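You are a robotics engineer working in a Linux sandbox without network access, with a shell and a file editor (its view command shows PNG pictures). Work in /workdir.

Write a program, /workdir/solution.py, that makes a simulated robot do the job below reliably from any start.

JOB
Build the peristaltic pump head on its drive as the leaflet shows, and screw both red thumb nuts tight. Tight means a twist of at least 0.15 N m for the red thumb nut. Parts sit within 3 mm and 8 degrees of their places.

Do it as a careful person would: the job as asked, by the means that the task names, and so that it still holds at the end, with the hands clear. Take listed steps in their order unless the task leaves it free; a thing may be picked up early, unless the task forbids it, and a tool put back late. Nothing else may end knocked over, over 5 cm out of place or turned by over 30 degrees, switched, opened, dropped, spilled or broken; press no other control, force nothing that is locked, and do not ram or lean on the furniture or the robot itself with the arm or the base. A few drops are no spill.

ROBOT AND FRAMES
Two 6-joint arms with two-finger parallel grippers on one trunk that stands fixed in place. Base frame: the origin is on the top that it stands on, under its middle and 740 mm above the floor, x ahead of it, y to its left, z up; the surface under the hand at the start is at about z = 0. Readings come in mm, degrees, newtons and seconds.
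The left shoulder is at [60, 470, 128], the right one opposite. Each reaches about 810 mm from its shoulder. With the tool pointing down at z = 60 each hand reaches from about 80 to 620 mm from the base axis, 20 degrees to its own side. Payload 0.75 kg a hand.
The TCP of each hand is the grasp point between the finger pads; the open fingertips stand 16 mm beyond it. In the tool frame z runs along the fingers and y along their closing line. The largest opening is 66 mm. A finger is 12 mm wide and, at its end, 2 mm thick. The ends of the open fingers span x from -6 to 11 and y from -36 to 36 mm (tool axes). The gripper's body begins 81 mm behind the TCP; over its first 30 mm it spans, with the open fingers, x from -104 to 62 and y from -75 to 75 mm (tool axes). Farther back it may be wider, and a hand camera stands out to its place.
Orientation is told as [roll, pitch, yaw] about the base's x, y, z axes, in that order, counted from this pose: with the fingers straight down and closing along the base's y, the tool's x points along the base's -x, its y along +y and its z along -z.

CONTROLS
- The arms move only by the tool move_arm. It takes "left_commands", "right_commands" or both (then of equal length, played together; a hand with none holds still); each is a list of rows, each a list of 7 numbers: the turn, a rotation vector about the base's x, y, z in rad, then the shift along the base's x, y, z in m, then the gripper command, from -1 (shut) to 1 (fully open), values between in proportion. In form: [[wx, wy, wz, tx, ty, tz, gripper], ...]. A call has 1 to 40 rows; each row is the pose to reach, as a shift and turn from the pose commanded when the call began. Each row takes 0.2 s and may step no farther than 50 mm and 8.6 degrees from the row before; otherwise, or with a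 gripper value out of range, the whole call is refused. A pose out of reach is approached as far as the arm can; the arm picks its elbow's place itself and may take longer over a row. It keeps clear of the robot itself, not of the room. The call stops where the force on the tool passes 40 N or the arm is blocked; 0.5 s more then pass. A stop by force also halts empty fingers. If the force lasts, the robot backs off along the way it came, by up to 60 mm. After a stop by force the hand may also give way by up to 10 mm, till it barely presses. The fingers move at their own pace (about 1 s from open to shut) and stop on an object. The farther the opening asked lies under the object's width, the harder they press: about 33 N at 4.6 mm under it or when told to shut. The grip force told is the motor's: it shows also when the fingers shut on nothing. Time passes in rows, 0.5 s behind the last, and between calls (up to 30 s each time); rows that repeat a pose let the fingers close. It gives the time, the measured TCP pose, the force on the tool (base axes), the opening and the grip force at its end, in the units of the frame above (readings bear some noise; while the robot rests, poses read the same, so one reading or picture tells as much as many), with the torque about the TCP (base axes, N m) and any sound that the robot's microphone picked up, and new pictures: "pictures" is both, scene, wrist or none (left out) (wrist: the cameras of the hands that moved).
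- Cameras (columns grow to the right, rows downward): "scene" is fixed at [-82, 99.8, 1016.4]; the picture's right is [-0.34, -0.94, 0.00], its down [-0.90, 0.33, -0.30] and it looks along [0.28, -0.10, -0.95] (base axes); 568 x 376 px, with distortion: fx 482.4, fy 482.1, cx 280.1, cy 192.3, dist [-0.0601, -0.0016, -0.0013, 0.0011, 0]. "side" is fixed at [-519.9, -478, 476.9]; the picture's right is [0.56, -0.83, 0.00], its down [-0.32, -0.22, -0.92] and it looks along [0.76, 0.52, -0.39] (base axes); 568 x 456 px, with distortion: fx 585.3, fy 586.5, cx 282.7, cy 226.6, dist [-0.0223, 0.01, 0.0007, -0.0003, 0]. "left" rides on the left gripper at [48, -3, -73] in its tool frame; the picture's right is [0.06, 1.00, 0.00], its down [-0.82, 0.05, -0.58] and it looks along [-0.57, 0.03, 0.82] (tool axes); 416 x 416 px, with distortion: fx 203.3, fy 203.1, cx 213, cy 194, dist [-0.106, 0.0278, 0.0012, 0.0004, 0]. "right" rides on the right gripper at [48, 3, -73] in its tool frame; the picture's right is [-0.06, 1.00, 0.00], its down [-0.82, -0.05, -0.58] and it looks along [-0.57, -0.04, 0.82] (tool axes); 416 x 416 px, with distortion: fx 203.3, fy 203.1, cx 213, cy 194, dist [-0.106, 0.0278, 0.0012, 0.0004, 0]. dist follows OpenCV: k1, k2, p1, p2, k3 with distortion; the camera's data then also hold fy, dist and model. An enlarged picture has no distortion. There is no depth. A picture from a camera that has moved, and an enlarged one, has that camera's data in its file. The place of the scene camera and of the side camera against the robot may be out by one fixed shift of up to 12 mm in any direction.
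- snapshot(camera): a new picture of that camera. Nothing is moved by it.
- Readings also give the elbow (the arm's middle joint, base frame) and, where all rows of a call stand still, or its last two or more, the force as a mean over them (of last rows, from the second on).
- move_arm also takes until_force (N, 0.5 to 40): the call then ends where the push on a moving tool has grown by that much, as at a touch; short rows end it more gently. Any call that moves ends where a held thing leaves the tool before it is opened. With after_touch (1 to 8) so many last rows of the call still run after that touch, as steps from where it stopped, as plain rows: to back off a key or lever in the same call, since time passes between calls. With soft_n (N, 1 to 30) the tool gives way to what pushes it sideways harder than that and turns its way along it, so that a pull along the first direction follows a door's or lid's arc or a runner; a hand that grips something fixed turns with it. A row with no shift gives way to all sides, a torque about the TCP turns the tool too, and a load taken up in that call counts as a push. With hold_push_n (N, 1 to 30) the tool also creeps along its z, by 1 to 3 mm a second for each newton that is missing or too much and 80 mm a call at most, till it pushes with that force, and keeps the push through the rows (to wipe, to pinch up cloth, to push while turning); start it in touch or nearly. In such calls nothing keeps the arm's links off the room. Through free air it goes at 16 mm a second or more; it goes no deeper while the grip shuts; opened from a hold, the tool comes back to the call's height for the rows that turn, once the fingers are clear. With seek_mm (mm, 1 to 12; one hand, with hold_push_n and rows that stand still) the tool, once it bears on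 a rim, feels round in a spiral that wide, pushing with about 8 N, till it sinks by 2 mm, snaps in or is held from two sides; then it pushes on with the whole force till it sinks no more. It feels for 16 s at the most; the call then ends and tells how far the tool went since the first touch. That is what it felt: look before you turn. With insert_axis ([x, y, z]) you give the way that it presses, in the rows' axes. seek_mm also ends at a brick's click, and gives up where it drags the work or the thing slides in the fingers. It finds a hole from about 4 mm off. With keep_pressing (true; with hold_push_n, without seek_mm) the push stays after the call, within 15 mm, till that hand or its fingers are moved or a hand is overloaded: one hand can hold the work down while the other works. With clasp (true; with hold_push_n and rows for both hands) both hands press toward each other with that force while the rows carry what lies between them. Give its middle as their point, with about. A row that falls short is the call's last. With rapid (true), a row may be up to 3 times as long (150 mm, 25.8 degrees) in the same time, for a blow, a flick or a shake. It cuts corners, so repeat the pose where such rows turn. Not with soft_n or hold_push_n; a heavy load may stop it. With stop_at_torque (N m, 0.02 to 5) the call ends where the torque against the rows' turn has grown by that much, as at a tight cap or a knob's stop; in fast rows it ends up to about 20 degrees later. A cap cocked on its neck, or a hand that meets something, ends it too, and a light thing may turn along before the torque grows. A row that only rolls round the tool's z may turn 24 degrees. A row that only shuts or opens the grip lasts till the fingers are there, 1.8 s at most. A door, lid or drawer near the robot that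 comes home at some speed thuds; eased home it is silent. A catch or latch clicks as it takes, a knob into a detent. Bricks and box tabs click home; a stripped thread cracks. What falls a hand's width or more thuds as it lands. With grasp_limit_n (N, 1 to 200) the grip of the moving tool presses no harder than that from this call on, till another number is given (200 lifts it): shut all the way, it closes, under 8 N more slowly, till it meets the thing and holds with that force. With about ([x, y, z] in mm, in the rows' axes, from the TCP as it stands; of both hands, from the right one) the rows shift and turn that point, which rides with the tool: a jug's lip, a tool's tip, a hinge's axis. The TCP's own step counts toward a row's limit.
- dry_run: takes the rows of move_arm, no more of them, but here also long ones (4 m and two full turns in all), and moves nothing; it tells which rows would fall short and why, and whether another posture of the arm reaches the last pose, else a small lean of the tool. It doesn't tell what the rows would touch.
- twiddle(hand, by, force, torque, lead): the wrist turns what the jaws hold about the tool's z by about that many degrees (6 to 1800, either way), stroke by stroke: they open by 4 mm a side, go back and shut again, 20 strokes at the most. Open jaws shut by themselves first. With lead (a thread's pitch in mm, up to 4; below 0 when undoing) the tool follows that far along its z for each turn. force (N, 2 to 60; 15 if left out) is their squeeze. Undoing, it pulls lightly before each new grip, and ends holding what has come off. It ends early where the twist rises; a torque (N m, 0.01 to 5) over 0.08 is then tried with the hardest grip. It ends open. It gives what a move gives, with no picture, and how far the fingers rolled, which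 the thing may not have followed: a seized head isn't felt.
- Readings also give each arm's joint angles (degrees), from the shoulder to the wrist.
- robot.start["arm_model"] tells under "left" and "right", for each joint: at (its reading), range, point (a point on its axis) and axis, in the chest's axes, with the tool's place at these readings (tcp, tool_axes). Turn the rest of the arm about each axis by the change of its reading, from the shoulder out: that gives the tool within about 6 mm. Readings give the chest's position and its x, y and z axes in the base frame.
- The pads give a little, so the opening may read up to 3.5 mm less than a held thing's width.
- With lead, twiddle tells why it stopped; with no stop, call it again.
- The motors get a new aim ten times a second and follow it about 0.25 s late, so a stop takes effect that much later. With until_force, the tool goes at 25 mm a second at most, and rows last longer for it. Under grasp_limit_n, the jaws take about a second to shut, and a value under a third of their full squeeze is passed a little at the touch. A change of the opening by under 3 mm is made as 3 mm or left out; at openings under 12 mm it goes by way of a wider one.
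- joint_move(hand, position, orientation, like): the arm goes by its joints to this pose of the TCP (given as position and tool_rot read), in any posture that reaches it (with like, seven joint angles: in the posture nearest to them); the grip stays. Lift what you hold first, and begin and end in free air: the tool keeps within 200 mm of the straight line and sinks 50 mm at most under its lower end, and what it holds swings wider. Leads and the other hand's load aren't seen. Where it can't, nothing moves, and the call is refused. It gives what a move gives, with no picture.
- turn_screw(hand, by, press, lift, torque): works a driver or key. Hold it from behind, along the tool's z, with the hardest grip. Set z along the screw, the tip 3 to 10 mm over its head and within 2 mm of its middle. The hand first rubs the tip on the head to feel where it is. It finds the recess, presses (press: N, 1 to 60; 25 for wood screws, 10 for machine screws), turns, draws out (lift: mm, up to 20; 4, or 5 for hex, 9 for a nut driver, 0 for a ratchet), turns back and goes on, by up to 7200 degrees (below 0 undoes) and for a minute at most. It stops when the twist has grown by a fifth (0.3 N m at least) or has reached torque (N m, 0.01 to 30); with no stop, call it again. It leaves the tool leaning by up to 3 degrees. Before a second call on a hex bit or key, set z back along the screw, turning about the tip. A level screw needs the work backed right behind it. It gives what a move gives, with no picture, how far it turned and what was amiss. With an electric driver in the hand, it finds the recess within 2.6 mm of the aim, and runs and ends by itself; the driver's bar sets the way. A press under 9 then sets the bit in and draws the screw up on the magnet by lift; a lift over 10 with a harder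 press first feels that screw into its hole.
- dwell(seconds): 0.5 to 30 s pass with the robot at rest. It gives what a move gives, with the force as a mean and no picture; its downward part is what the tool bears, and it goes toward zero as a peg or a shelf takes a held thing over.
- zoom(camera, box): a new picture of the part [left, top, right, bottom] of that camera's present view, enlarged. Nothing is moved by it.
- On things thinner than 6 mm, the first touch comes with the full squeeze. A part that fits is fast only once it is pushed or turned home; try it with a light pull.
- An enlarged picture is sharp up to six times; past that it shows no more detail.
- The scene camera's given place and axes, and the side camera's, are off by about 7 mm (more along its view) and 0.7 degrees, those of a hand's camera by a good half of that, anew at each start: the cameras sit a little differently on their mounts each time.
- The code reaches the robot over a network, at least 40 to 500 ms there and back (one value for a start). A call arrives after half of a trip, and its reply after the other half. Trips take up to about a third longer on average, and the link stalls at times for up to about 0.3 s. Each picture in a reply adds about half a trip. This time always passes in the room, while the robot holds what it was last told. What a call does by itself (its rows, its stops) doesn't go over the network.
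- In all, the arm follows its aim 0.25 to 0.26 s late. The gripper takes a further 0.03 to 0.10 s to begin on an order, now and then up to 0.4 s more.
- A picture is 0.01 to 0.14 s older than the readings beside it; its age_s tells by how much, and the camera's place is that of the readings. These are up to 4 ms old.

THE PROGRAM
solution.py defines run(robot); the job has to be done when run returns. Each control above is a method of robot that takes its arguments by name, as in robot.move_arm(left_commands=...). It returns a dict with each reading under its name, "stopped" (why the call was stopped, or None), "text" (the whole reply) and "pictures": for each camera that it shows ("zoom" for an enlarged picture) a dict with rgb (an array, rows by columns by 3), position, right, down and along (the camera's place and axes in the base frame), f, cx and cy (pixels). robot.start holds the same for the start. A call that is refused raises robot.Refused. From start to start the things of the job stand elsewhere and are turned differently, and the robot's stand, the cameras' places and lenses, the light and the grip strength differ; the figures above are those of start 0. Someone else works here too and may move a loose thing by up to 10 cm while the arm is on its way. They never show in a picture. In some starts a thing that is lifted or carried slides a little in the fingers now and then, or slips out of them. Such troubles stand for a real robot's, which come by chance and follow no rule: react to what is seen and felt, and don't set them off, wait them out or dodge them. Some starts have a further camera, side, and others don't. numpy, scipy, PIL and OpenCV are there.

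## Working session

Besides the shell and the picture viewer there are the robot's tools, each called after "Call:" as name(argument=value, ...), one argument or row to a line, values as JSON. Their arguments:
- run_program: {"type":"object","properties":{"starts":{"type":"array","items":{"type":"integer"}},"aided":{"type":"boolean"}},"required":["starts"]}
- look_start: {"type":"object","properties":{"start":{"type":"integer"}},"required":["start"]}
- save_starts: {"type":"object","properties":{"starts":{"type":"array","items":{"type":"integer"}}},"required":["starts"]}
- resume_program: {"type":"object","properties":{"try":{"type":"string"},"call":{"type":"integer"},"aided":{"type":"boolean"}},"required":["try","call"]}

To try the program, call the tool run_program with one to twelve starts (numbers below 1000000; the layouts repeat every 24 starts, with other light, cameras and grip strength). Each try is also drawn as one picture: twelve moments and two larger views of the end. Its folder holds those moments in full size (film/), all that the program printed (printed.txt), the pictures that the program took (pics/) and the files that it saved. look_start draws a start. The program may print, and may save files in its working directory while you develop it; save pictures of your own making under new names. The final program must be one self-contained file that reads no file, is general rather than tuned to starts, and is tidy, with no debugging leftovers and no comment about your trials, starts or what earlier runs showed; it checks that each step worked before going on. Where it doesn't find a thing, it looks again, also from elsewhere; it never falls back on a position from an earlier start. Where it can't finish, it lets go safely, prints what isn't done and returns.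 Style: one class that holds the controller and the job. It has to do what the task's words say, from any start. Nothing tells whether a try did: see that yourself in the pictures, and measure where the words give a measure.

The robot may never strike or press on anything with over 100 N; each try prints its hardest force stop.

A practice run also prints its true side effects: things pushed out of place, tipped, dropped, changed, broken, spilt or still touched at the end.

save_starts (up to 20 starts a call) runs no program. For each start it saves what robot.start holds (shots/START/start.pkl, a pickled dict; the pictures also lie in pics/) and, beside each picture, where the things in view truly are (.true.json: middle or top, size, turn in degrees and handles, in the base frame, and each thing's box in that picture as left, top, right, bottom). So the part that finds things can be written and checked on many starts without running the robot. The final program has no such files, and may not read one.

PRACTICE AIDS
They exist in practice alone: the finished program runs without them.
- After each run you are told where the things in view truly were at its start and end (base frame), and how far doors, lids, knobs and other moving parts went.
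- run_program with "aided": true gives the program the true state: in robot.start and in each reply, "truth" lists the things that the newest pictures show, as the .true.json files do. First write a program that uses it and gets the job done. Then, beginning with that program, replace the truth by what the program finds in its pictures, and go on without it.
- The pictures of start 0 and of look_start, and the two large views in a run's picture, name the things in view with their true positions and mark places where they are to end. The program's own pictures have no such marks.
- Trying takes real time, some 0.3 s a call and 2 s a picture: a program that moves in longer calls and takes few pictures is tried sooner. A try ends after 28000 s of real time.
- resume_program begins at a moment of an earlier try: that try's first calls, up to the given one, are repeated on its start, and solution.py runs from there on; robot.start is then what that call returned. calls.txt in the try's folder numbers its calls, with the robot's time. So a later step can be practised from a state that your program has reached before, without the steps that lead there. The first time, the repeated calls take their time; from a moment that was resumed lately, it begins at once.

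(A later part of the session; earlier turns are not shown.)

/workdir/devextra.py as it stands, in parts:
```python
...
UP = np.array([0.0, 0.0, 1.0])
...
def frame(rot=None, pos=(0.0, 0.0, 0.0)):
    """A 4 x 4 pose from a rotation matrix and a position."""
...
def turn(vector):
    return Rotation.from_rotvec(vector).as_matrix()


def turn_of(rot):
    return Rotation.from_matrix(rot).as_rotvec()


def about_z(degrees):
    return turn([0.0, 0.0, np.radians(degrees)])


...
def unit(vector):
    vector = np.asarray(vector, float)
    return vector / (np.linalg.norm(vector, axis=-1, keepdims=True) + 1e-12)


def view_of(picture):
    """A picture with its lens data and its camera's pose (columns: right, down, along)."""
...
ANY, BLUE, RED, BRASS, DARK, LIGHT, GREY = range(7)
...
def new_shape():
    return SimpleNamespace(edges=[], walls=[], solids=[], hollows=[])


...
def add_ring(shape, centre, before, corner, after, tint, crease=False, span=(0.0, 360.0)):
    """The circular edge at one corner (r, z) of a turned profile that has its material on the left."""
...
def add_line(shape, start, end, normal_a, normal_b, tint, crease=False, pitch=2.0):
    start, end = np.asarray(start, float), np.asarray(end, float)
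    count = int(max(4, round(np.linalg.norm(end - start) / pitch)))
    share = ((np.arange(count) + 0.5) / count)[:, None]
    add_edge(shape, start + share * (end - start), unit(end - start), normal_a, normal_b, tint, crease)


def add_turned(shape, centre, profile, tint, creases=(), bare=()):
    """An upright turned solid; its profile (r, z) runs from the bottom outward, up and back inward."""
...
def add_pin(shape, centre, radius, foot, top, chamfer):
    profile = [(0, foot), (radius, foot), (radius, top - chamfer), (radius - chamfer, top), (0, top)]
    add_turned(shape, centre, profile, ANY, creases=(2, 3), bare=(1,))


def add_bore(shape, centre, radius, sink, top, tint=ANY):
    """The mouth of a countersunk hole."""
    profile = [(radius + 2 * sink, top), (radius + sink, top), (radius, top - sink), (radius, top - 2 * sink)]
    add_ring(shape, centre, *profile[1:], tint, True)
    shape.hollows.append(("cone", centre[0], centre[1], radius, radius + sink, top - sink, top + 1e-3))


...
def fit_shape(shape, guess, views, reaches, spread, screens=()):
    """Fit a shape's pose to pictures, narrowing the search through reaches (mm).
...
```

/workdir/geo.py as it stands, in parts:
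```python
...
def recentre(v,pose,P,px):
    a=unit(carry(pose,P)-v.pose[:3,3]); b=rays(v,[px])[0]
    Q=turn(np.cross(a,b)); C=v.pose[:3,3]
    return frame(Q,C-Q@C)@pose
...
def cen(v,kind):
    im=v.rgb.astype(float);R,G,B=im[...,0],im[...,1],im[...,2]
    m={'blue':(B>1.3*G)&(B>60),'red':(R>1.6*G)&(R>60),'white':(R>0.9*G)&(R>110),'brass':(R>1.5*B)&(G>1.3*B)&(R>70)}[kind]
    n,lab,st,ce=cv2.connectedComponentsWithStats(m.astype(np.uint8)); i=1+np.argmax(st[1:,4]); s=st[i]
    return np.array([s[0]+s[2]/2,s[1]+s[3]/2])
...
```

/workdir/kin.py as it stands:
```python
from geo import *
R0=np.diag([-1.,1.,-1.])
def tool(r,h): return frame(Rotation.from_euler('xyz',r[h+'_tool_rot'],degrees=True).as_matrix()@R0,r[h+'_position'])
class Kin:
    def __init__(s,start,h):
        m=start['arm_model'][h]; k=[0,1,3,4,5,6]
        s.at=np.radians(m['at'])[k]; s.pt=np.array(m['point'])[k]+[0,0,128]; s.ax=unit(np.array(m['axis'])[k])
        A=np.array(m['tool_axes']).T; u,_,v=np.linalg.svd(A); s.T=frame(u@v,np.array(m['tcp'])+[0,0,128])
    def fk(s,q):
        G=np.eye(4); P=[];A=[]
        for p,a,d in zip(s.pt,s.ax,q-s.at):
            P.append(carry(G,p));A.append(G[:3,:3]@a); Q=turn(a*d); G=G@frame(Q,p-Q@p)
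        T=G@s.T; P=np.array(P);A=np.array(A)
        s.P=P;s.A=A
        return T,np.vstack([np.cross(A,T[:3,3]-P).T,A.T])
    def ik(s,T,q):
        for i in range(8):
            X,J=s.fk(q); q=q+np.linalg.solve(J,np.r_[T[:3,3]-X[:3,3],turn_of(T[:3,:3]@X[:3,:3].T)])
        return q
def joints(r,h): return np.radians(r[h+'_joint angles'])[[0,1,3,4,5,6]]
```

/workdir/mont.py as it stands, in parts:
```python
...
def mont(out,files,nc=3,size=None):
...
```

Call:
run_program(
  starts=[1,6,12,45],
  aided=true,
)

```text
start 1: the program ran to its end; ended at 429 s after 424 calls; force stops 0; side effects: none; picture: runs/006_start1/film.png
truly, at the start (base frame, mm): pump drive middle [247.0, -5.0, 58.0], turned 26.0 degrees; rotor middle [215.0, -365.0, 16.0], turned -124.0 degrees; rotor plate middle [202.0, -268.0, 22.0], turned -90.0 degrees; roller middle [90.0, -323.0, 10.0], turned 140.0 degrees; roller middle [283.0, -145.0, 10.0], turned -154.0 degrees; roller middle [116.0, -174.0, 10.0], turned -144.0 degrees; roller middle [94.0, 42.0, 10.0], turned 89.0 degrees; tube cassette middle [259.0, 295.0, 13.0], turned 41.0 degrees; red thumb nut middle [181.0, 175.0, 7.0], turned 104.0 degrees; red thumb nut middle [28.0, 210.0, 7.0], turned -43.0 degrees; pump head leaflet middle [505.0, 72.0, 133.0], turned -90.0 degrees; rotor rest middle [201.0, -224.0, 9.0], turned -90.0 degrees
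truly, at the end (base frame, mm): pump drive middle [247.0, -5.0, 58.0], turned 26.0 degrees; rotor middle [215.0, -365.0, 16.0], turned -124.0 degrees; rotor plate middle [202.0, -268.0, 22.0], turned -90.0 degrees; roller middle [90.0, -323.0, 10.0], turned 140.0 degrees; roller middle [283.0, -145.0, 10.0], turned -154.0 degrees; roller middle [116.0, -174.0, 10.0], turned -144.0 degrees; roller middle [94.0, 42.0, 10.0], turned 89.0 degrees; tube cassette middle [259.0, 295.0, 13.0], turned 41.0 degrees; red thumb nut middle [181.0, 175.0, 7.0], turned 104.0 degrees; red thumb nut middle [28.0, 210.0, 7.0], turned -43.0 degrees; rotor rest middle [201.0, -224.0, 9.0], turned -90.0 degrees

start 6: the program ran to its end; ended at 429 s after 411 calls; force stops 0; side effects: none; picture: runs/006_start6/film.png
truly, at the start (base frame, mm): pump drive middle [267.0, 118.0, 58.0], turned -4.0 degrees; rotor middle [15.0, -217.0, 16.0], turned -6.0 degrees; rotor plate middle [163.0, -254.0, 22.0], turned -93.0 degrees; roller middle [119.0, -15.0, 10.0], turned -84.0 degrees; roller middle [112.0, 145.0, 10.0], turned 178.0 degrees; roller middle [239.0, -95.0, 10.0], turned -169.0 degrees; roller middle [284.0, -31.0, 10.0], turned 40.0 degrees; tube cassette middle [133.0, 308.0, 13.0], turned 73.0 degrees; red thumb nut middle [20.0, 308.0, 7.0], turned -103.0 degrees; red thumb nut middle [53.0, 166.0, 7.0], turned -110.0 degrees; pump head leaflet middle [464.0, 8.0, 133.0], turned -90.0 degrees; rotor rest middle [165.0, -210.0, 9.0], turned -93.0 degrees
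truly, at the end (base frame, mm): pump drive middle [267.0, 118.0, 58.0], turned -4.0 degrees; rotor middle [15.0, -217.0, 16.0], turned -6.0 degrees; rotor plate middle [163.0, -254.0, 22.0], turned -93.0 degrees; roller middle [119.0, -15.0, 10.0], turned -84.0 degrees; roller middle [112.0, 145.0, 10.0], turned 178.0 degrees; roller middle [239.0, -95.0, 10.0], turned -169.0 degrees; roller middle [284.0, -31.0, 10.0], turned 40.0 degrees; tube cassette middle [133.0, 308.0, 13.0], turned 73.0 degrees; red thumb nut middle [20.0, 308.0, 7.0], turned -103.0 degrees; red thumb nut middle [53.0, 166.0, 7.0], turned -110.0 degrees; rotor rest middle [165.0, -210.0, 9.0], turned -93.0 degrees; pump head leaflet middle [464.0, 8.0, 133.0], turned -90.0 degrees

start 12: the program ran to its end; ended at 384 s after 424 calls; force stops 0; side effects: none; picture: runs/006_start12/film.png
truly, at the start (base frame, mm): pump drive middle [192.0, -48.0, 58.0], turned -10.0 degrees; rotor middle [107.0, -285.0, 16.0], turned -17.0 degrees; rotor plate middle [253.0, -352.0, 22.0], turned -79.0 degrees; roller middle [23.0, -116.0, 10.0], turned 14.0 degrees; roller middle [119.0, 117.0, 10.0], turned 21.0 degrees; roller middle [42.0, -183.0, 10.0], turned -95.0 degrees; roller middle [177.0, -162.0, 10.0], turned 78.0 degrees; tube cassette middle [265.0, 205.0, 13.0], turned -124.0 degrees; red thumb nut middle [153.0, 345.0, 7.0], turned 77.0 degrees; red thumb nut middle [115.0, 236.0, 7.0], turned 45.0 degrees; rotor rest middle [245.0, -309.0, 9.0], turned -79.0 degrees; pump head leaflet middle [497.0, -65.0, 133.0], turned -93.0 degrees
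truly, at the end (base frame, mm): pump drive middle [192.0, -48.0, 58.0], turned -10.0 degrees; rotor middle [107.0, -285.0, 16.0], turned -17.0 degrees; rotor plate middle [253.0, -352.0, 22.0], turned -79.0 degrees; roller middle [23.0, -116.0, 10.0], turned 14.0 degrees; roller middle [119.0, 117.0, 10.0], turned 21.0 degrees; roller middle [42.0, -183.0, 10.0], turned -95.0 degrees; roller middle [177.0, -162.0, 10.0], turned 78.0 degrees; tube cassette middle [265.0, 205.0, 13.0], turned -124.0 degrees; red thumb nut middle [153.0, 345.0, 7.0], turned 77.0 degrees; red thumb nut middle [115.0, 236.0, 7.0], turned 45.0 degrees; rotor rest middle [245.0, -309.0, 9.0], turned -79.0 degrees; pump head leaflet middle [497.0, -65.0, 133.0], turned -93.0 degrees

start 45: the program ran to its end; ended at 529 s after 411 calls; force stops 0; side effects: none; picture: runs/006_start45/film.png
truly, at the start (base frame, mm): pump drive middle [231.0, 56.0, 58.0], turned 164.0 degrees; rotor middle [34.0, -171.0, 16.0], turned -24.0 degrees; rotor plate middle [284.0, -227.0, 22.0], turned -102.0 degrees; roller middle [115.0, -16.0, 10.0], turned -95.0 degrees; roller middle [113.0, 74.0, 10.0], turned -177.0 degrees; roller middle [13.0, -233.0, 10.0], turned 87.0 degrees; roller middle [149.0, -89.0, 10.0], turned -42.0 degrees; tube cassette middle [207.0, 295.0, 13.0], turned 61.0 degrees; red thumb nut middle [96.0, 225.0, 7.0], turned 52.0 degrees; red thumb nut middle [-9.0, 242.0, 7.0], turned -78.0 degrees; pump head leaflet middle [487.0, -3.0, 133.0], turned -87.0 degrees; rotor rest middle [293.0, -184.0, 9.0], turned -102.0 degrees
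truly, at the end (base frame, mm): pump drive middle [231.0, 56.0, 58.0], turned 164.0 degrees; rotor middle [34.0, -171.0, 16.0], turned -24.0 degrees; rotor plate middle [284.0, -227.0, 22.0], turned -102.0 degrees; roller middle [115.0, -16.0, 10.0], turned -95.0 degrees; roller middle [113.0, 74.0, 10.0], turned -177.0 degrees; roller middle [13.0, -233.0, 10.0], turned 87.0 degrees; roller middle [149.0, -89.0, 10.0], turned -42.0 degrees; tube cassette middle [207.0, 295.0, 13.0], turned 61.0 degrees; red thumb nut middle [96.0, 225.0, 7.0], turned 52.0 degrees; red thumb nut middle [-9.0, 242.0, 7.0], turned -78.0 degrees; rotor rest middle [293.0, -184.0, 9.0], turned -102.0 degrees; pump head leaflet middle [487.0, -3.0, 133.0], turned -87.0 degrees
```

```bash
cd /workdir; cat > g6.py <<'E'
from kin import *
import glob
L=pickle.load(open(sorted(glob.glob('runs/*_start1/log.pkl'))[-1],'rb'))
ims=[e['r']['pictures']['zoom']['rgb'][...,::-1] for e in L if e['tag']=='sidefinger']
ims=[np.uint8(255*(i/255.)**.6) for i in ims]
f=[np.uint8(255*(e['r']['pictures']['zoom']['rgb'][...,::-1]/255.)**.6) for e in L if e['tag']=='finger'][:4]
print([e['at']['left_gripper_width'] for e in L if e['tag']=='finger'])
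print([(e['r']['pictures']['zoom']['f'],np.linalg.norm(e['r']['pictures']['zoom']['position']-e['at']['right_position'])) for e in L if e['tag']=='sidefinger'])
mont('pics/a.png',ims+f,4)
E
python3 g6.py
```

```text
[66.0, 39.9, 21.1, 0.0, 66.0, 66.0, 66.0, 66.0]
[(3613.9, np.float64(806.1431820712745)), (1474.8, np.float64(806.1431820712745)), (3613.9, np.float64(812.3090914177927)), (1474.8, np.float64(812.3090914177927))]
```

View /workdir/pics/a.png

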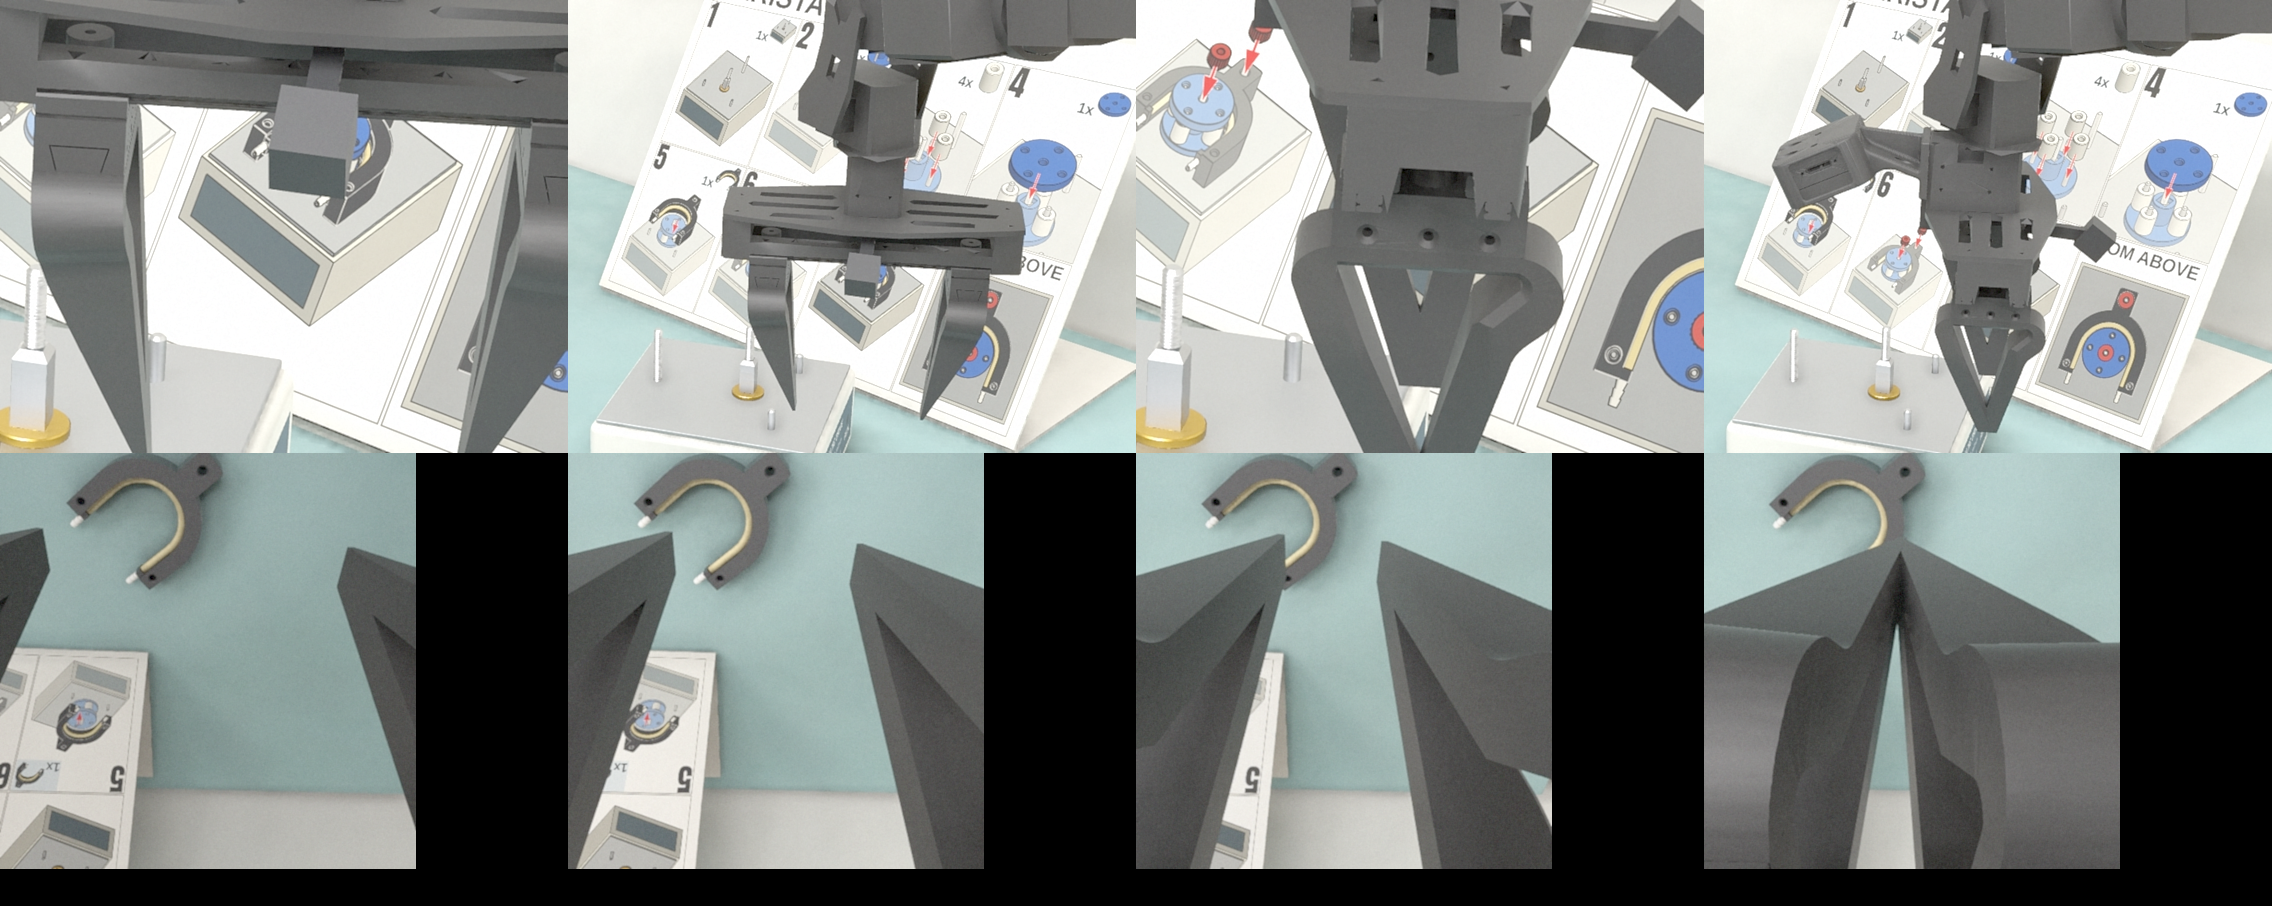

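```bash
cd /workdir; export OMP_NUM_THREADS=1
cat > src/b_parts.py <<'E'
# ---------------------------------------------------------------- the parts (mm)

DECK = 66.0                      # height of the drive's top
COLLAR, SHAFT_TOP, STUD_TOP = DECK + 3.2, DECK + 49.7, DECK + 36.2
STUD, DOWELS = (0.0, 64.0), ((42.0, -26.0), (-42.0, -26.0))
PINS = ((21.0, 0.0), (0.0, 21.0), (-21.0, 0.0), (0.0, -21.0))
ROTOR_DISC, ROTOR_HUB, ROTOR_PIN = 6.0, 25.7, 32.0


def add_disc(shape, radius, height, chamfer, tint):
    profile = [(0, 0), (radius - chamfer, 0), (radius, chamfer), (radius, height - chamfer),
               (radius - chamfer, height), (0, height)]
    add_turned(shape, (0, 0), profile, tint, creases=(3,))


def rotor_shape():
    shape = new_shape()
    add_disc(shape, 29.0, ROTOR_DISC, 0.5, BLUE)
    add_turned(shape, (0, 0), [(0, ROTOR_DISC), (10.5, ROTOR_DISC), (10.5, ROTOR_HUB), (0, ROTOR_HUB)],
               ANY, creases=(2,), bare=(1,))
    shape.walls.pop()
    for quarter, pin in enumerate(PINS):
        add_pin(shape, pin, 2.5, ROTOR_DISC, ROTOR_PIN, 1.0)
        side = about_z(90 * quarter)
        add_line(shape, side @ [5.3, -4.5, ROTOR_HUB], side @ [5.3, 4.5, ROTOR_HUB], UP, -side[:, 0], ANY, True, 1.0)
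    return shape


def plate_shape():
    shape = new_shape()
    add_disc(shape, 29.0, 8.0, 0.47, BLUE)
    for pin in PINS:
        add_bore(shape, pin, 2.92, 0.95, 8.0)
    add_bore(shape, (0, 0), 3.42, 0.95, 8.0)
    return shape


def roller_shape():
    shape = new_shape()
    add_disc(shape, 8.0, 19.0, 0.6, LIGHT)
    add_bore(shape, (0, 0), 2.73, 1.03, 19.0)
    return shape


def nut_shape():
    shape = new_shape()
    add_turned(shape, (0, 0), [(0, 0), (7.0, 0), (7.0, 4.5), (10.0, 4.5), (10.0, 14.0), (0, 14.0)], RED, bare=(2,))
    add_bore(shape, (0, 0), 3.35, 0.4, 14.0)
    return shape


def cassette_shape():
    shape = new_shape()
    outer, inner, height, foot = 49.0, 35.0, 26.0, -35.9
    for level, face, profile in ((height, UP, [(outer, 0), (outer, height), (0, height)]),
                                 (0.0, -UP, [(0, 0), (outer, 0), (outer, height)])):
        on_top = level > 0
        add_line(shape, (-9, 76, level), (9, 76, level), face, (0, 1, 0), DARK, on_top)
        for side, span in ((1, (0, 74)), (-1, (106, 180))):
            add_ring(shape, (0, 0), *profile, DARK, on_top, span)
            add_line(shape, (side * outer, foot, level), (side * outer, 0, level), face, (side, 0, 0), DARK, on_top)
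            add_line(shape, (side * 12, 49, level), (side * 12, 72, level), face, (side, 0, 0), DARK, on_top)
            add_line(shape, (side * 48, foot, level), (side * 37, foot, level), face, (0, -1, 0), DARK, on_top)
    add_ring(shape, (0, 0), (outer, height), (inner, height), (inner, 0), ANY, True, (0, 180))
    for side, dowel in zip((1, -1), DOWELS):
        add_line(shape, (side * inner, -30, height), (side * inner, 0, height), UP, (-side, 0, 0), ANY, True)
        add_line(shape, (side * outer, foot, 1), (side * outer, foot, 25), (0, -1, 0), (side, 0, 0), DARK)
        add_bore(shape, dowel, 2.91, 1.0, height)
        shape.solids += [("box", *sorted((side * inner, side * outer)), foot, 0, 0, height),
                         ("box", *sorted((side * 28.5, side * inner)), foot - 14, 0, 12, 23)]
    add_bore(shape, STUD, 3.35, 1.0, height)
    shape.solids += [("arc", 0, 0, inner, outer, 0, height), ("arc", 0, 0, 28.5, inner, 12, 20),
                     ("box", -12, 12, 40, 76, 0, height)]
    return shape


def drive_shape():
    """The drive, with its origin on the table under the shaft and its y toward the stud."""
    shape = new_shape()
    for side in (1, -1):
        add_line(shape, (side * 66.1, -52, DECK), (side * 66.1, 80, DECK), UP, (side, 0, 0), ANY, True, 3.0)
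        edge = 14 + side * 72.1
        add_line(shape, (-60, edge, DECK), (60, edge, DECK), UP, (0, side, 0), ANY, True, 3.0)
    add_turned(shape, (0, 0), [(0, DECK), (10.7, DECK), (10.7, COLLAR - 0.3), (10.4, COLLAR), (0, COLLAR)], BRASS)
    square, taper = DECK + 23.3, DECK + 26.2
    for quarter in range(4):
        side = about_z(90 * quarter)
        slope = side @ unit([2.9, 0, 1.8])
        add_line(shape, side @ [4.95, 4.95, COLLAR + 1], side @ [4.95, 4.95, square - 1], side[:, 0], side[:, 1], ANY, True)
        add_line(shape, side @ [4.95, -4, square], side @ [4.95, 4, square], side[:, 0], slope, ANY, True)
        add_line(shape, side @ [4.95, -4, COLLAR], side @ [4.95, 4, COLLAR], side[:, 0], UP, ANY, True)
    shape.solids += [("box", -66, 66, -58, 86, 0, DECK), ("box", -4.95, 4.95, -4.95, 4.95, COLLAR, square),
                     ("box", -3.2, 3.2, -3.2, 3.2, square, taper)]
    add_pin(shape, (0, 0), 2.93, taper, SHAFT_TOP, 1.0)
    add_pin(shape, STUD, 2.93, DECK, STUD_TOP, 1.0)
    for dowel in DOWELS:
        add_pin(shape, dowel, 2.35, DECK, DECK + 14, 0.8)
    return shape


SHAPES = {"rotor": rotor_shape(), "plate": plate_shape(), "roller": roller_shape(), "nut": nut_shape(),
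          "cassette": cassette_shape(), "drive": drive_shape()}


E
cat > g7.py <<'E'
from kin import *
exec(open('src/b_parts.py').read())
import glob
for run in ('006_start1','006_start45'):
    L=pickle.load(open(f'runs/{run}/log.pkl','rb')); st=L[0]['r']; K=Kin(st,'right')
    t=[t for t in st['truth'] if t['name']=='rotor plate'][0]
    for j in range(6):
        Q=np.array([np.degrees(K.ik(tool(e['r'],'right'),joints(e['r'],'right'))) for e in L if e['tag']==f'joint{j}'])
        print(j,' '.join('%d'%round(x*100) for x in Q[:,j]-Q[0,j]),'| others',np.ptp(Q,axis=0))
    p=None
    for e in L:
        if e['tag'].startswith('jz'):
            v=view_of(e['r']['pictures']['zoom'])
            if p is None:
                best=None
                for tx in (-4,0,4):
                  for yw in (-5,0,5):
                    g=recentre(v,frame(turn(np.radians([tx,0,0]))@about_z(t['yaw']+yw),np.array(t['centre'])-[0,0,4]),[0,0,4],cen(v,'blue'))
                    f=fit_shape(SHAPES['plate'],g,[v],[4,3,2,1.5,1,.5,.3],np.array([8,8,8,4,4,4.]))
                    if best is None or f.share>best.share: best=f
                p=best.pose
            f=fit_shape(SHAPES['plate'],p,[v],[3,2,1,.5,.3],np.array([8,8,8,4,4,4.])); p=f.pose
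            if run=='006_start1': print(e['tag'],p[:3,3],np.degrees(turn_of(p[:3,:3]@about_z(-t['yaw']))),round(f.share,2),e['at']['right_position'])
E
python3 g7.py
```

```text
0 0 -2 -2 8 13 14 15 20 42 37 42 66 68 68 67 65 65 12 9 10 9 8 -6 -7 -12 -12 -16 -21 -21 -39 -40 -41 -41 -41 -41 -52 -53 -54 -54 -54 -52 -52 -52 -52 -50 -33 -33 -18 | others [1.23 0.35 0.49 0.36 0.41 0.73]
1 0 0 10 38 52 74 91 113 130 143 161 184 193 192 193 195 193 193 188 182 179 127 125 86 87 80 76 31 19 -2 -32 -51 -67 -66 -139 -139 -144 -142 -142 -144 -144 -127 -109 -108 -96 -86 -58 -49 | others [0.33 3.39 0.28 0.48 0.36 0.51]
2 0 5 32 31 53 58 78 78 96 114 123 137 142 142 136 130 106 100 97 93 76 55 49 40 16 16 -10 -15 -20 -37 -48 -70 -78 -78 -83 -109 -116 -113 -116 -114 -107 -103 -79 -65 -53 -53 -38 -19 | others [0.37 0.61 2.58 0.4  0.49 0.91]
3 0 26 27 27 27 54 64 80 80 107 123 133 133 133 117 117 117 117 84 58 58 58 57 51 -21 -31 -31 -37 -38 -44 -44 -44 -117 -117 -123 -123 -123 -123 -97 -97 -97 -97 -70 -70 -54 -54 -27 -27 | others [0.47 0.12 0.28 2.56 0.4  1.01]
4 0 -2 -4 0 42 37 37 86 88 88 88 98 99 99 99 101 103 59 57 55 55 57 48 28 6 4 6 -16 -16 -16 -14 -14 -58 -79 -86 -95 -95 -97 -99 -91 -93 -95 -42 -39 -39 -37 -39 -39 | others [0.25 0.12 0.19 0.47 2.03 0.53]
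5 0 15 16 5 78 81 70 70 74 77 77 77 64 64 64 64 46 37 50 50 51 48 49 49 -68 -68 -68 -71 -73 -71 -81 -91 -116 -126 -125 -125 -114 -113 -113 -132 -132 -133 -81 -81 -81 -82 -45 -45 | others [0.38 0.16 0.23 0.43 0.6  2.14]
jz0 [ 201.9  -269.6    21.42] [-0.28  0.12 -0.28] 0.98 [170.6, -267.6, 73.9]
jz0 [ 202.09 -269.49   21.3 ] [-0.27  0.13 -0.28] 0.98 [168.5, -267.1, 73.2]
jz0 [ 201.91 -269.64   21.07] [-0.24  0.13 -0.25] 0.98 [169.9, -267.5, 72.8]
jz0 [ 202.09 -269.56   21.4 ] [-0.26  0.11 -0.28] 0.99 [170.3, -268.0, 72.0]
jz0 [ 201.84 -269.52   21.45] [-0.28  0.14 -0.27] 0.98 [171.5, -268.8, 72.2]
jz0 [ 201.97 -269.46   21.29] [-0.26  0.11 -0.27] 0.98 [171.9, -269.5, 71.9]
jz0 [ 202.02 -269.42   21.29] [-0.26  0.14 -0.24] 0.98 [171.8, -269.7, 71.7]
jz0 [ 202.09 -269.49   21.59] [-0.29  0.13 -0.22] 0.98 [171.0, -269.3, 71.4]
jz1 [ 201.99 -269.6    21.53] [-0.26  0.12 -0.25] 0.99 [170.6, -269.8, 68.5]
jz1 [ 202.   -269.31   21.42] [-0.3   0.15 -0.28] 0.99 [169.7, -271.1, 63.9]
jz1 [ 202.17 -269.33   21.54] [-0.26  0.12 -0.24] 0.99 [169.2, -271.0, 64.0]
jz1 [ 202.05 -269.29   21.4 ] [-0.29  0.11 -0.27] 0.98 [169.6, -269.7, 68.2]
jz1 [ 202.15 -269.59   21.39] [-0.28  0.13 -0.26] 0.98 [170.1, -268.9, 72.2]
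jz1 [ 201.81 -269.46   21.36] [-0.27  0.13 -0.26] 0.99 [171.1, -267.5, 77.6]
jz1 [ 201.74 -269.5    21.34] [-0.29  0.15 -0.22] 0.99 [171.3, -267.4, 77.1]
jz1 [ 201.85 -269.52   21.65] [-0.27  0.17 -0.24] 0.98 [170.6, -268.1, 73.7]
jz2 [ 202.04 -269.56   21.3 ] [-0.28  0.12 -0.26] 0.98 [169.2, -271.1, 71.2]
jz2 [ 202.06 -269.52   21.63] [-0.25  0.12 -0.26] 0.98 [166.8, -275.7, 67.5]
jz2 [ 202.16 -269.27   21.37] [-0.26  0.15 -0.26] 0.98 [167.0, -274.7, 68.5]
jz2 [ 202.08 -269.44   21.5 ] [-0.3   0.09 -0.25] 0.99 [169.5, -270.6, 70.4]
jz2 [ 201.94 -269.35   21.36] [-0.29  0.14 -0.23] 0.98 [171.3, -266.9, 73.7]
jz2 [ 201.93 -269.49   21.17] [-0.3   0.13 -0.23] 0.99 [174.7, -262.7, 76.5]
jz2 [ 201.89 -269.5    21.19] [-0.27  0.13 -0.27] 0.99 [174.4, -262.9, 76.2]
jz2 [ 202.08 -269.53   21.56] [-0.26  0.14 -0.23] 0.98 [171.7, -267.6, 72.5]
jz3 [ 202.03 -269.59   21.64] [-0.29  0.13 -0.28] 0.98 [169.5, -267.5, 71.5]
jz3 [ 202.05 -269.66   21.43] [-0.27  0.11 -0.24] 0.98 [167.4, -266.7, 71.1]
jz3 [ 201.94 -269.6    21.53] [-0.29  0.14 -0.26] 0.99 [167.4, -266.9, 71.3]
jz3 [ 201.94 -269.51   21.42] [-0.28  0.14 -0.28] 0.98 [170.0, -268.5, 71.5]
jz3 [ 202.15 -269.3    21.26] [-0.27  0.1  -0.24] 0.98 [171.5, -269.5, 71.5]
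jz3 [ 201.79 -269.43   21.3 ] [-0.29  0.13 -0.24] 0.99 [173.2, -270.3, 71.5]
jz3 [ 201.71 -269.49   21.53] [-0.27  0.14 -0.27] 0.98 [172.9, -270.1, 71.6]
jz3 [ 202.07 -269.43   21.51] [-0.28  0.15 -0.24] 0.98 [171.0, -268.9, 71.3]
jz4 [ 202.   -269.43   21.33] [-0.29  0.12 -0.28] 0.99 [169.2, -269.9, 71.3]
jz4 [ 202.13 -269.36   21.4 ] [-0.24  0.1  -0.26] 0.99 [168.7, -271.3, 71.5]
jz4 [ 202.11 -269.49   21.55] [-0.28  0.09 -0.25] 0.98 [169.0, -269.8, 71.7]
jz4 [ 202.13 -269.62   21.51] [-0.25  0.13 -0.25] 0.98 [169.8, -269.3, 71.5]
jz4 [ 202.06 -269.69   21.62] [-0.25  0.13 -0.27] 0.98 [170.5, -267.9, 71.5]
jz4 [ 201.91 -269.38   21.55] [-0.29  0.17 -0.27] 0.98 [172.5, -265.5, 71.8]
jz4 [ 201.96 -269.43   21.47] [-0.29  0.14 -0.26] 0.98 [172.2, -265.8, 71.4]
jz4 [ 201.77 -269.67   21.41] [-0.3   0.16 -0.26] 0.99 [171.0, -267.8, 71.3]
jz5 [ 201.99 -269.58   21.58] [-0.28  0.13 -0.29] 0.98 [170.3, -268.4, 71.1]
jz5 [ 202.05 -269.36   21.49] [-0.29  0.16 -0.29] 0.98 [170.6, -268.7, 71.2]
jz5 [ 202.01 -269.35   21.46] [-0.28  0.16 -0.25] 0.98 [170.7, -268.9, 71.3]
jz5 [ 202.09 -269.37   21.48] [-0.26  0.14 -0.27] 0.97 [170.6, -268.9, 71.6]
jz5 [ 202.   -269.61   21.34] [-0.28  0.14 -0.29] 0.98 [170.1, -268.7, 71.5]
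jz5 [ 202.01 -269.37   21.44] [-0.32  0.13 -0.27] 0.99 [170.2, -268.9, 71.6]
jz5 [ 202.17 -269.69   21.37] [-0.3   0.14 -0.27] 0.98 [169.7, -268.6, 71.6]
jz5 [ 202.18 -269.54   21.52] [-0.29  0.14 -0.27] 0.97 [170.8, -268.4, 71.3]
0 0 3 1 -3 -1 17 21 44 45 46 51 57 58 62 62 64 62 57 36 41 38 37 31 23 14 14 7 1 0 -7 -29 -30 -31 -38 -71 -68 -69 -69 -68 -67 -65 -61 -58 -42 -29 -28 -8 -7 | others [1.34 0.19 0.55 0.34 0.43 0.58]
1 0 5 15 15 25 45 70 91 125 160 161 190 192 190 195 191 190 185 186 185 184 177 150 136 93 77 74 46 26 1 -29 -31 -60 -91 -113 -115 -120 -124 -127 -128 -129 -132 -134 -132 -120 -104 -77 -49 | others [0.43 3.29 0.3  0.5  0.31 1.  ]
2 0 0 5 5 24 30 44 60 87 93 108 115 119 117 115 118 112 107 95 89 80 46 39 30 4 -2 -11 -24 -41 -57 -68 -80 -86 -112 -119 -127 -133 -136 -136 -133 -126 -118 -88 -84 -61 -52 -38 -34 | others [0.19 0.52 2.55 0.38 0.36 0.46]
3 0 42 35 77 77 77 70 70 79 112 112 138 138 147 138 138 138 138 121 46 55 55 55 46 46 46 -29 -29 -29 -29 -39 -39 -39 -105 -114 -114 -114 -114 -114 -81 -72 -72 -72 -72 -39 -39 -38 4 | others [0.23 0.11 0.33 2.61 0.29 0.54]
4 0 -3 5 10 8 0 10 26 66 66 65 101 103 105 102 102 105 65 48 48 48 53 -3 -14 -18 -18 -19 -18 -15 -62 -62 -71 -71 -70 -69 -92 -108 -107 -103 -104 -96 -66 -69 -70 -35 -35 -36 -15 | others [0.35 0.12 0.26 0.55 2.13 0.67]
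5 0 1 47 55 56 55 88 98 96 119 173 175 177 188 177 178 179 189 40 39 39 31 48 22 15 16 18 4 13 6 8 9 -50 -51 -49 -55 -72 -63 -63 -68 -67 -67 -68 -61 -63 -8 -8 -8 | others [0.27 0.16 0.36 0.49 0.39 2.6 ]
```

```bash
cd /workdir && ls -la . src runs | head -100
```

```text
.:
total 124
drwxr-xr-x  7 agent agent  4096 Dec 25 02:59 .
drwxr-xr-x 22 root  root   4096 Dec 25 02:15 ..
-rw-r--r--  1 agent agent 15950 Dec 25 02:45 devextra.py
-rw-r--r--  1 agent agent  1569 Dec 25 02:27 devlib.py
-rw-r--r--  1 agent agent  2927 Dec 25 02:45 exp.py
-rw-r--r--  1 agent agent  1370 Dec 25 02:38 g1.py
-rw-r--r--  1 agent agent   387 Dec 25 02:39 g2.py
-rw-r--r--  1 agent agent  1854 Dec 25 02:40 g3.py
-rw-r--r--  1 agent agent  1225 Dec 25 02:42 g4.py
-rw-r--r--  1 agent agent  1092 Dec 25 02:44 g5.py
-rw-r--r--  1 agent agent   606 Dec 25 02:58 g6.py
-rw-r--r--  1 agent agent  1315 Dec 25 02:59 g7.py
-rw-r--r--  1 agent agent  8227 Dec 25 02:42 geo.py
-rw-r--r--  1 agent agent  1004 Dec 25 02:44 kin.py
-rw-r--r--  1 agent agent   675 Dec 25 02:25 mont.py
drwxr-xr-x  2 agent agent  4096 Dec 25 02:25 pics
drwxr-xr-x 12 agent agent  4096 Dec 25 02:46 runs
drwxr-xr-x 42 agent agent  4096 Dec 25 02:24 shots
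-rw-r--r--  1 agent agent 20446 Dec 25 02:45 solution.py
drwxr-xr-x  2 agent agent  4096 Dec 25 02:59 src
drwxr-xr-x  3 agent agent  4096 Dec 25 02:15 start0

runs:
total 48
drwxr-xr-x 12 agent agent 4096 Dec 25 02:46 .
drwxr-xr-x  7 agent agent 4096 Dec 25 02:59 ..
drwxr-xr-x  4 agent agent 4096 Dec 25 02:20 002_start0
drwxr-xr-x  4 agent agent 4096 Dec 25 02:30 004_start0
drwxr-xr-x  4 agent agent 4096 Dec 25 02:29 004_start24
drwxr-xr-x  4 agent agent 4096 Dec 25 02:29 004_start48
drwxr-xr-x  4 agent agent 4096 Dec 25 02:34 005_start0
drwxr-xr-x  4 agent agent 4096 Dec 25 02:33 005_start24
drwxr-xr-x  4 agent agent 4096 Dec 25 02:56 006_start1
drwxr-xr-x  4 agent agent 4096 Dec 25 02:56 006_start12
drwxr-xr-x  4 agent agent 4096 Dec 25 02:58 006_start45
drwxr-xr-x  4 agent agent 4096 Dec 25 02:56 006_start6

src:
total 36
drwxr-xr-x 2 agent agent  4096 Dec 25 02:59 .
drwxr-xr-x 7 agent agent  4096 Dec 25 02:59 ..
-rw-r--r-- 1 agent agent   271 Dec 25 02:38 0_head.py
-rw-r--r-- 1 agent agent 14015 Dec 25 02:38 a_vision.py
-rw-r--r-- 1 agent agent  5006 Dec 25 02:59 b_parts.py
```

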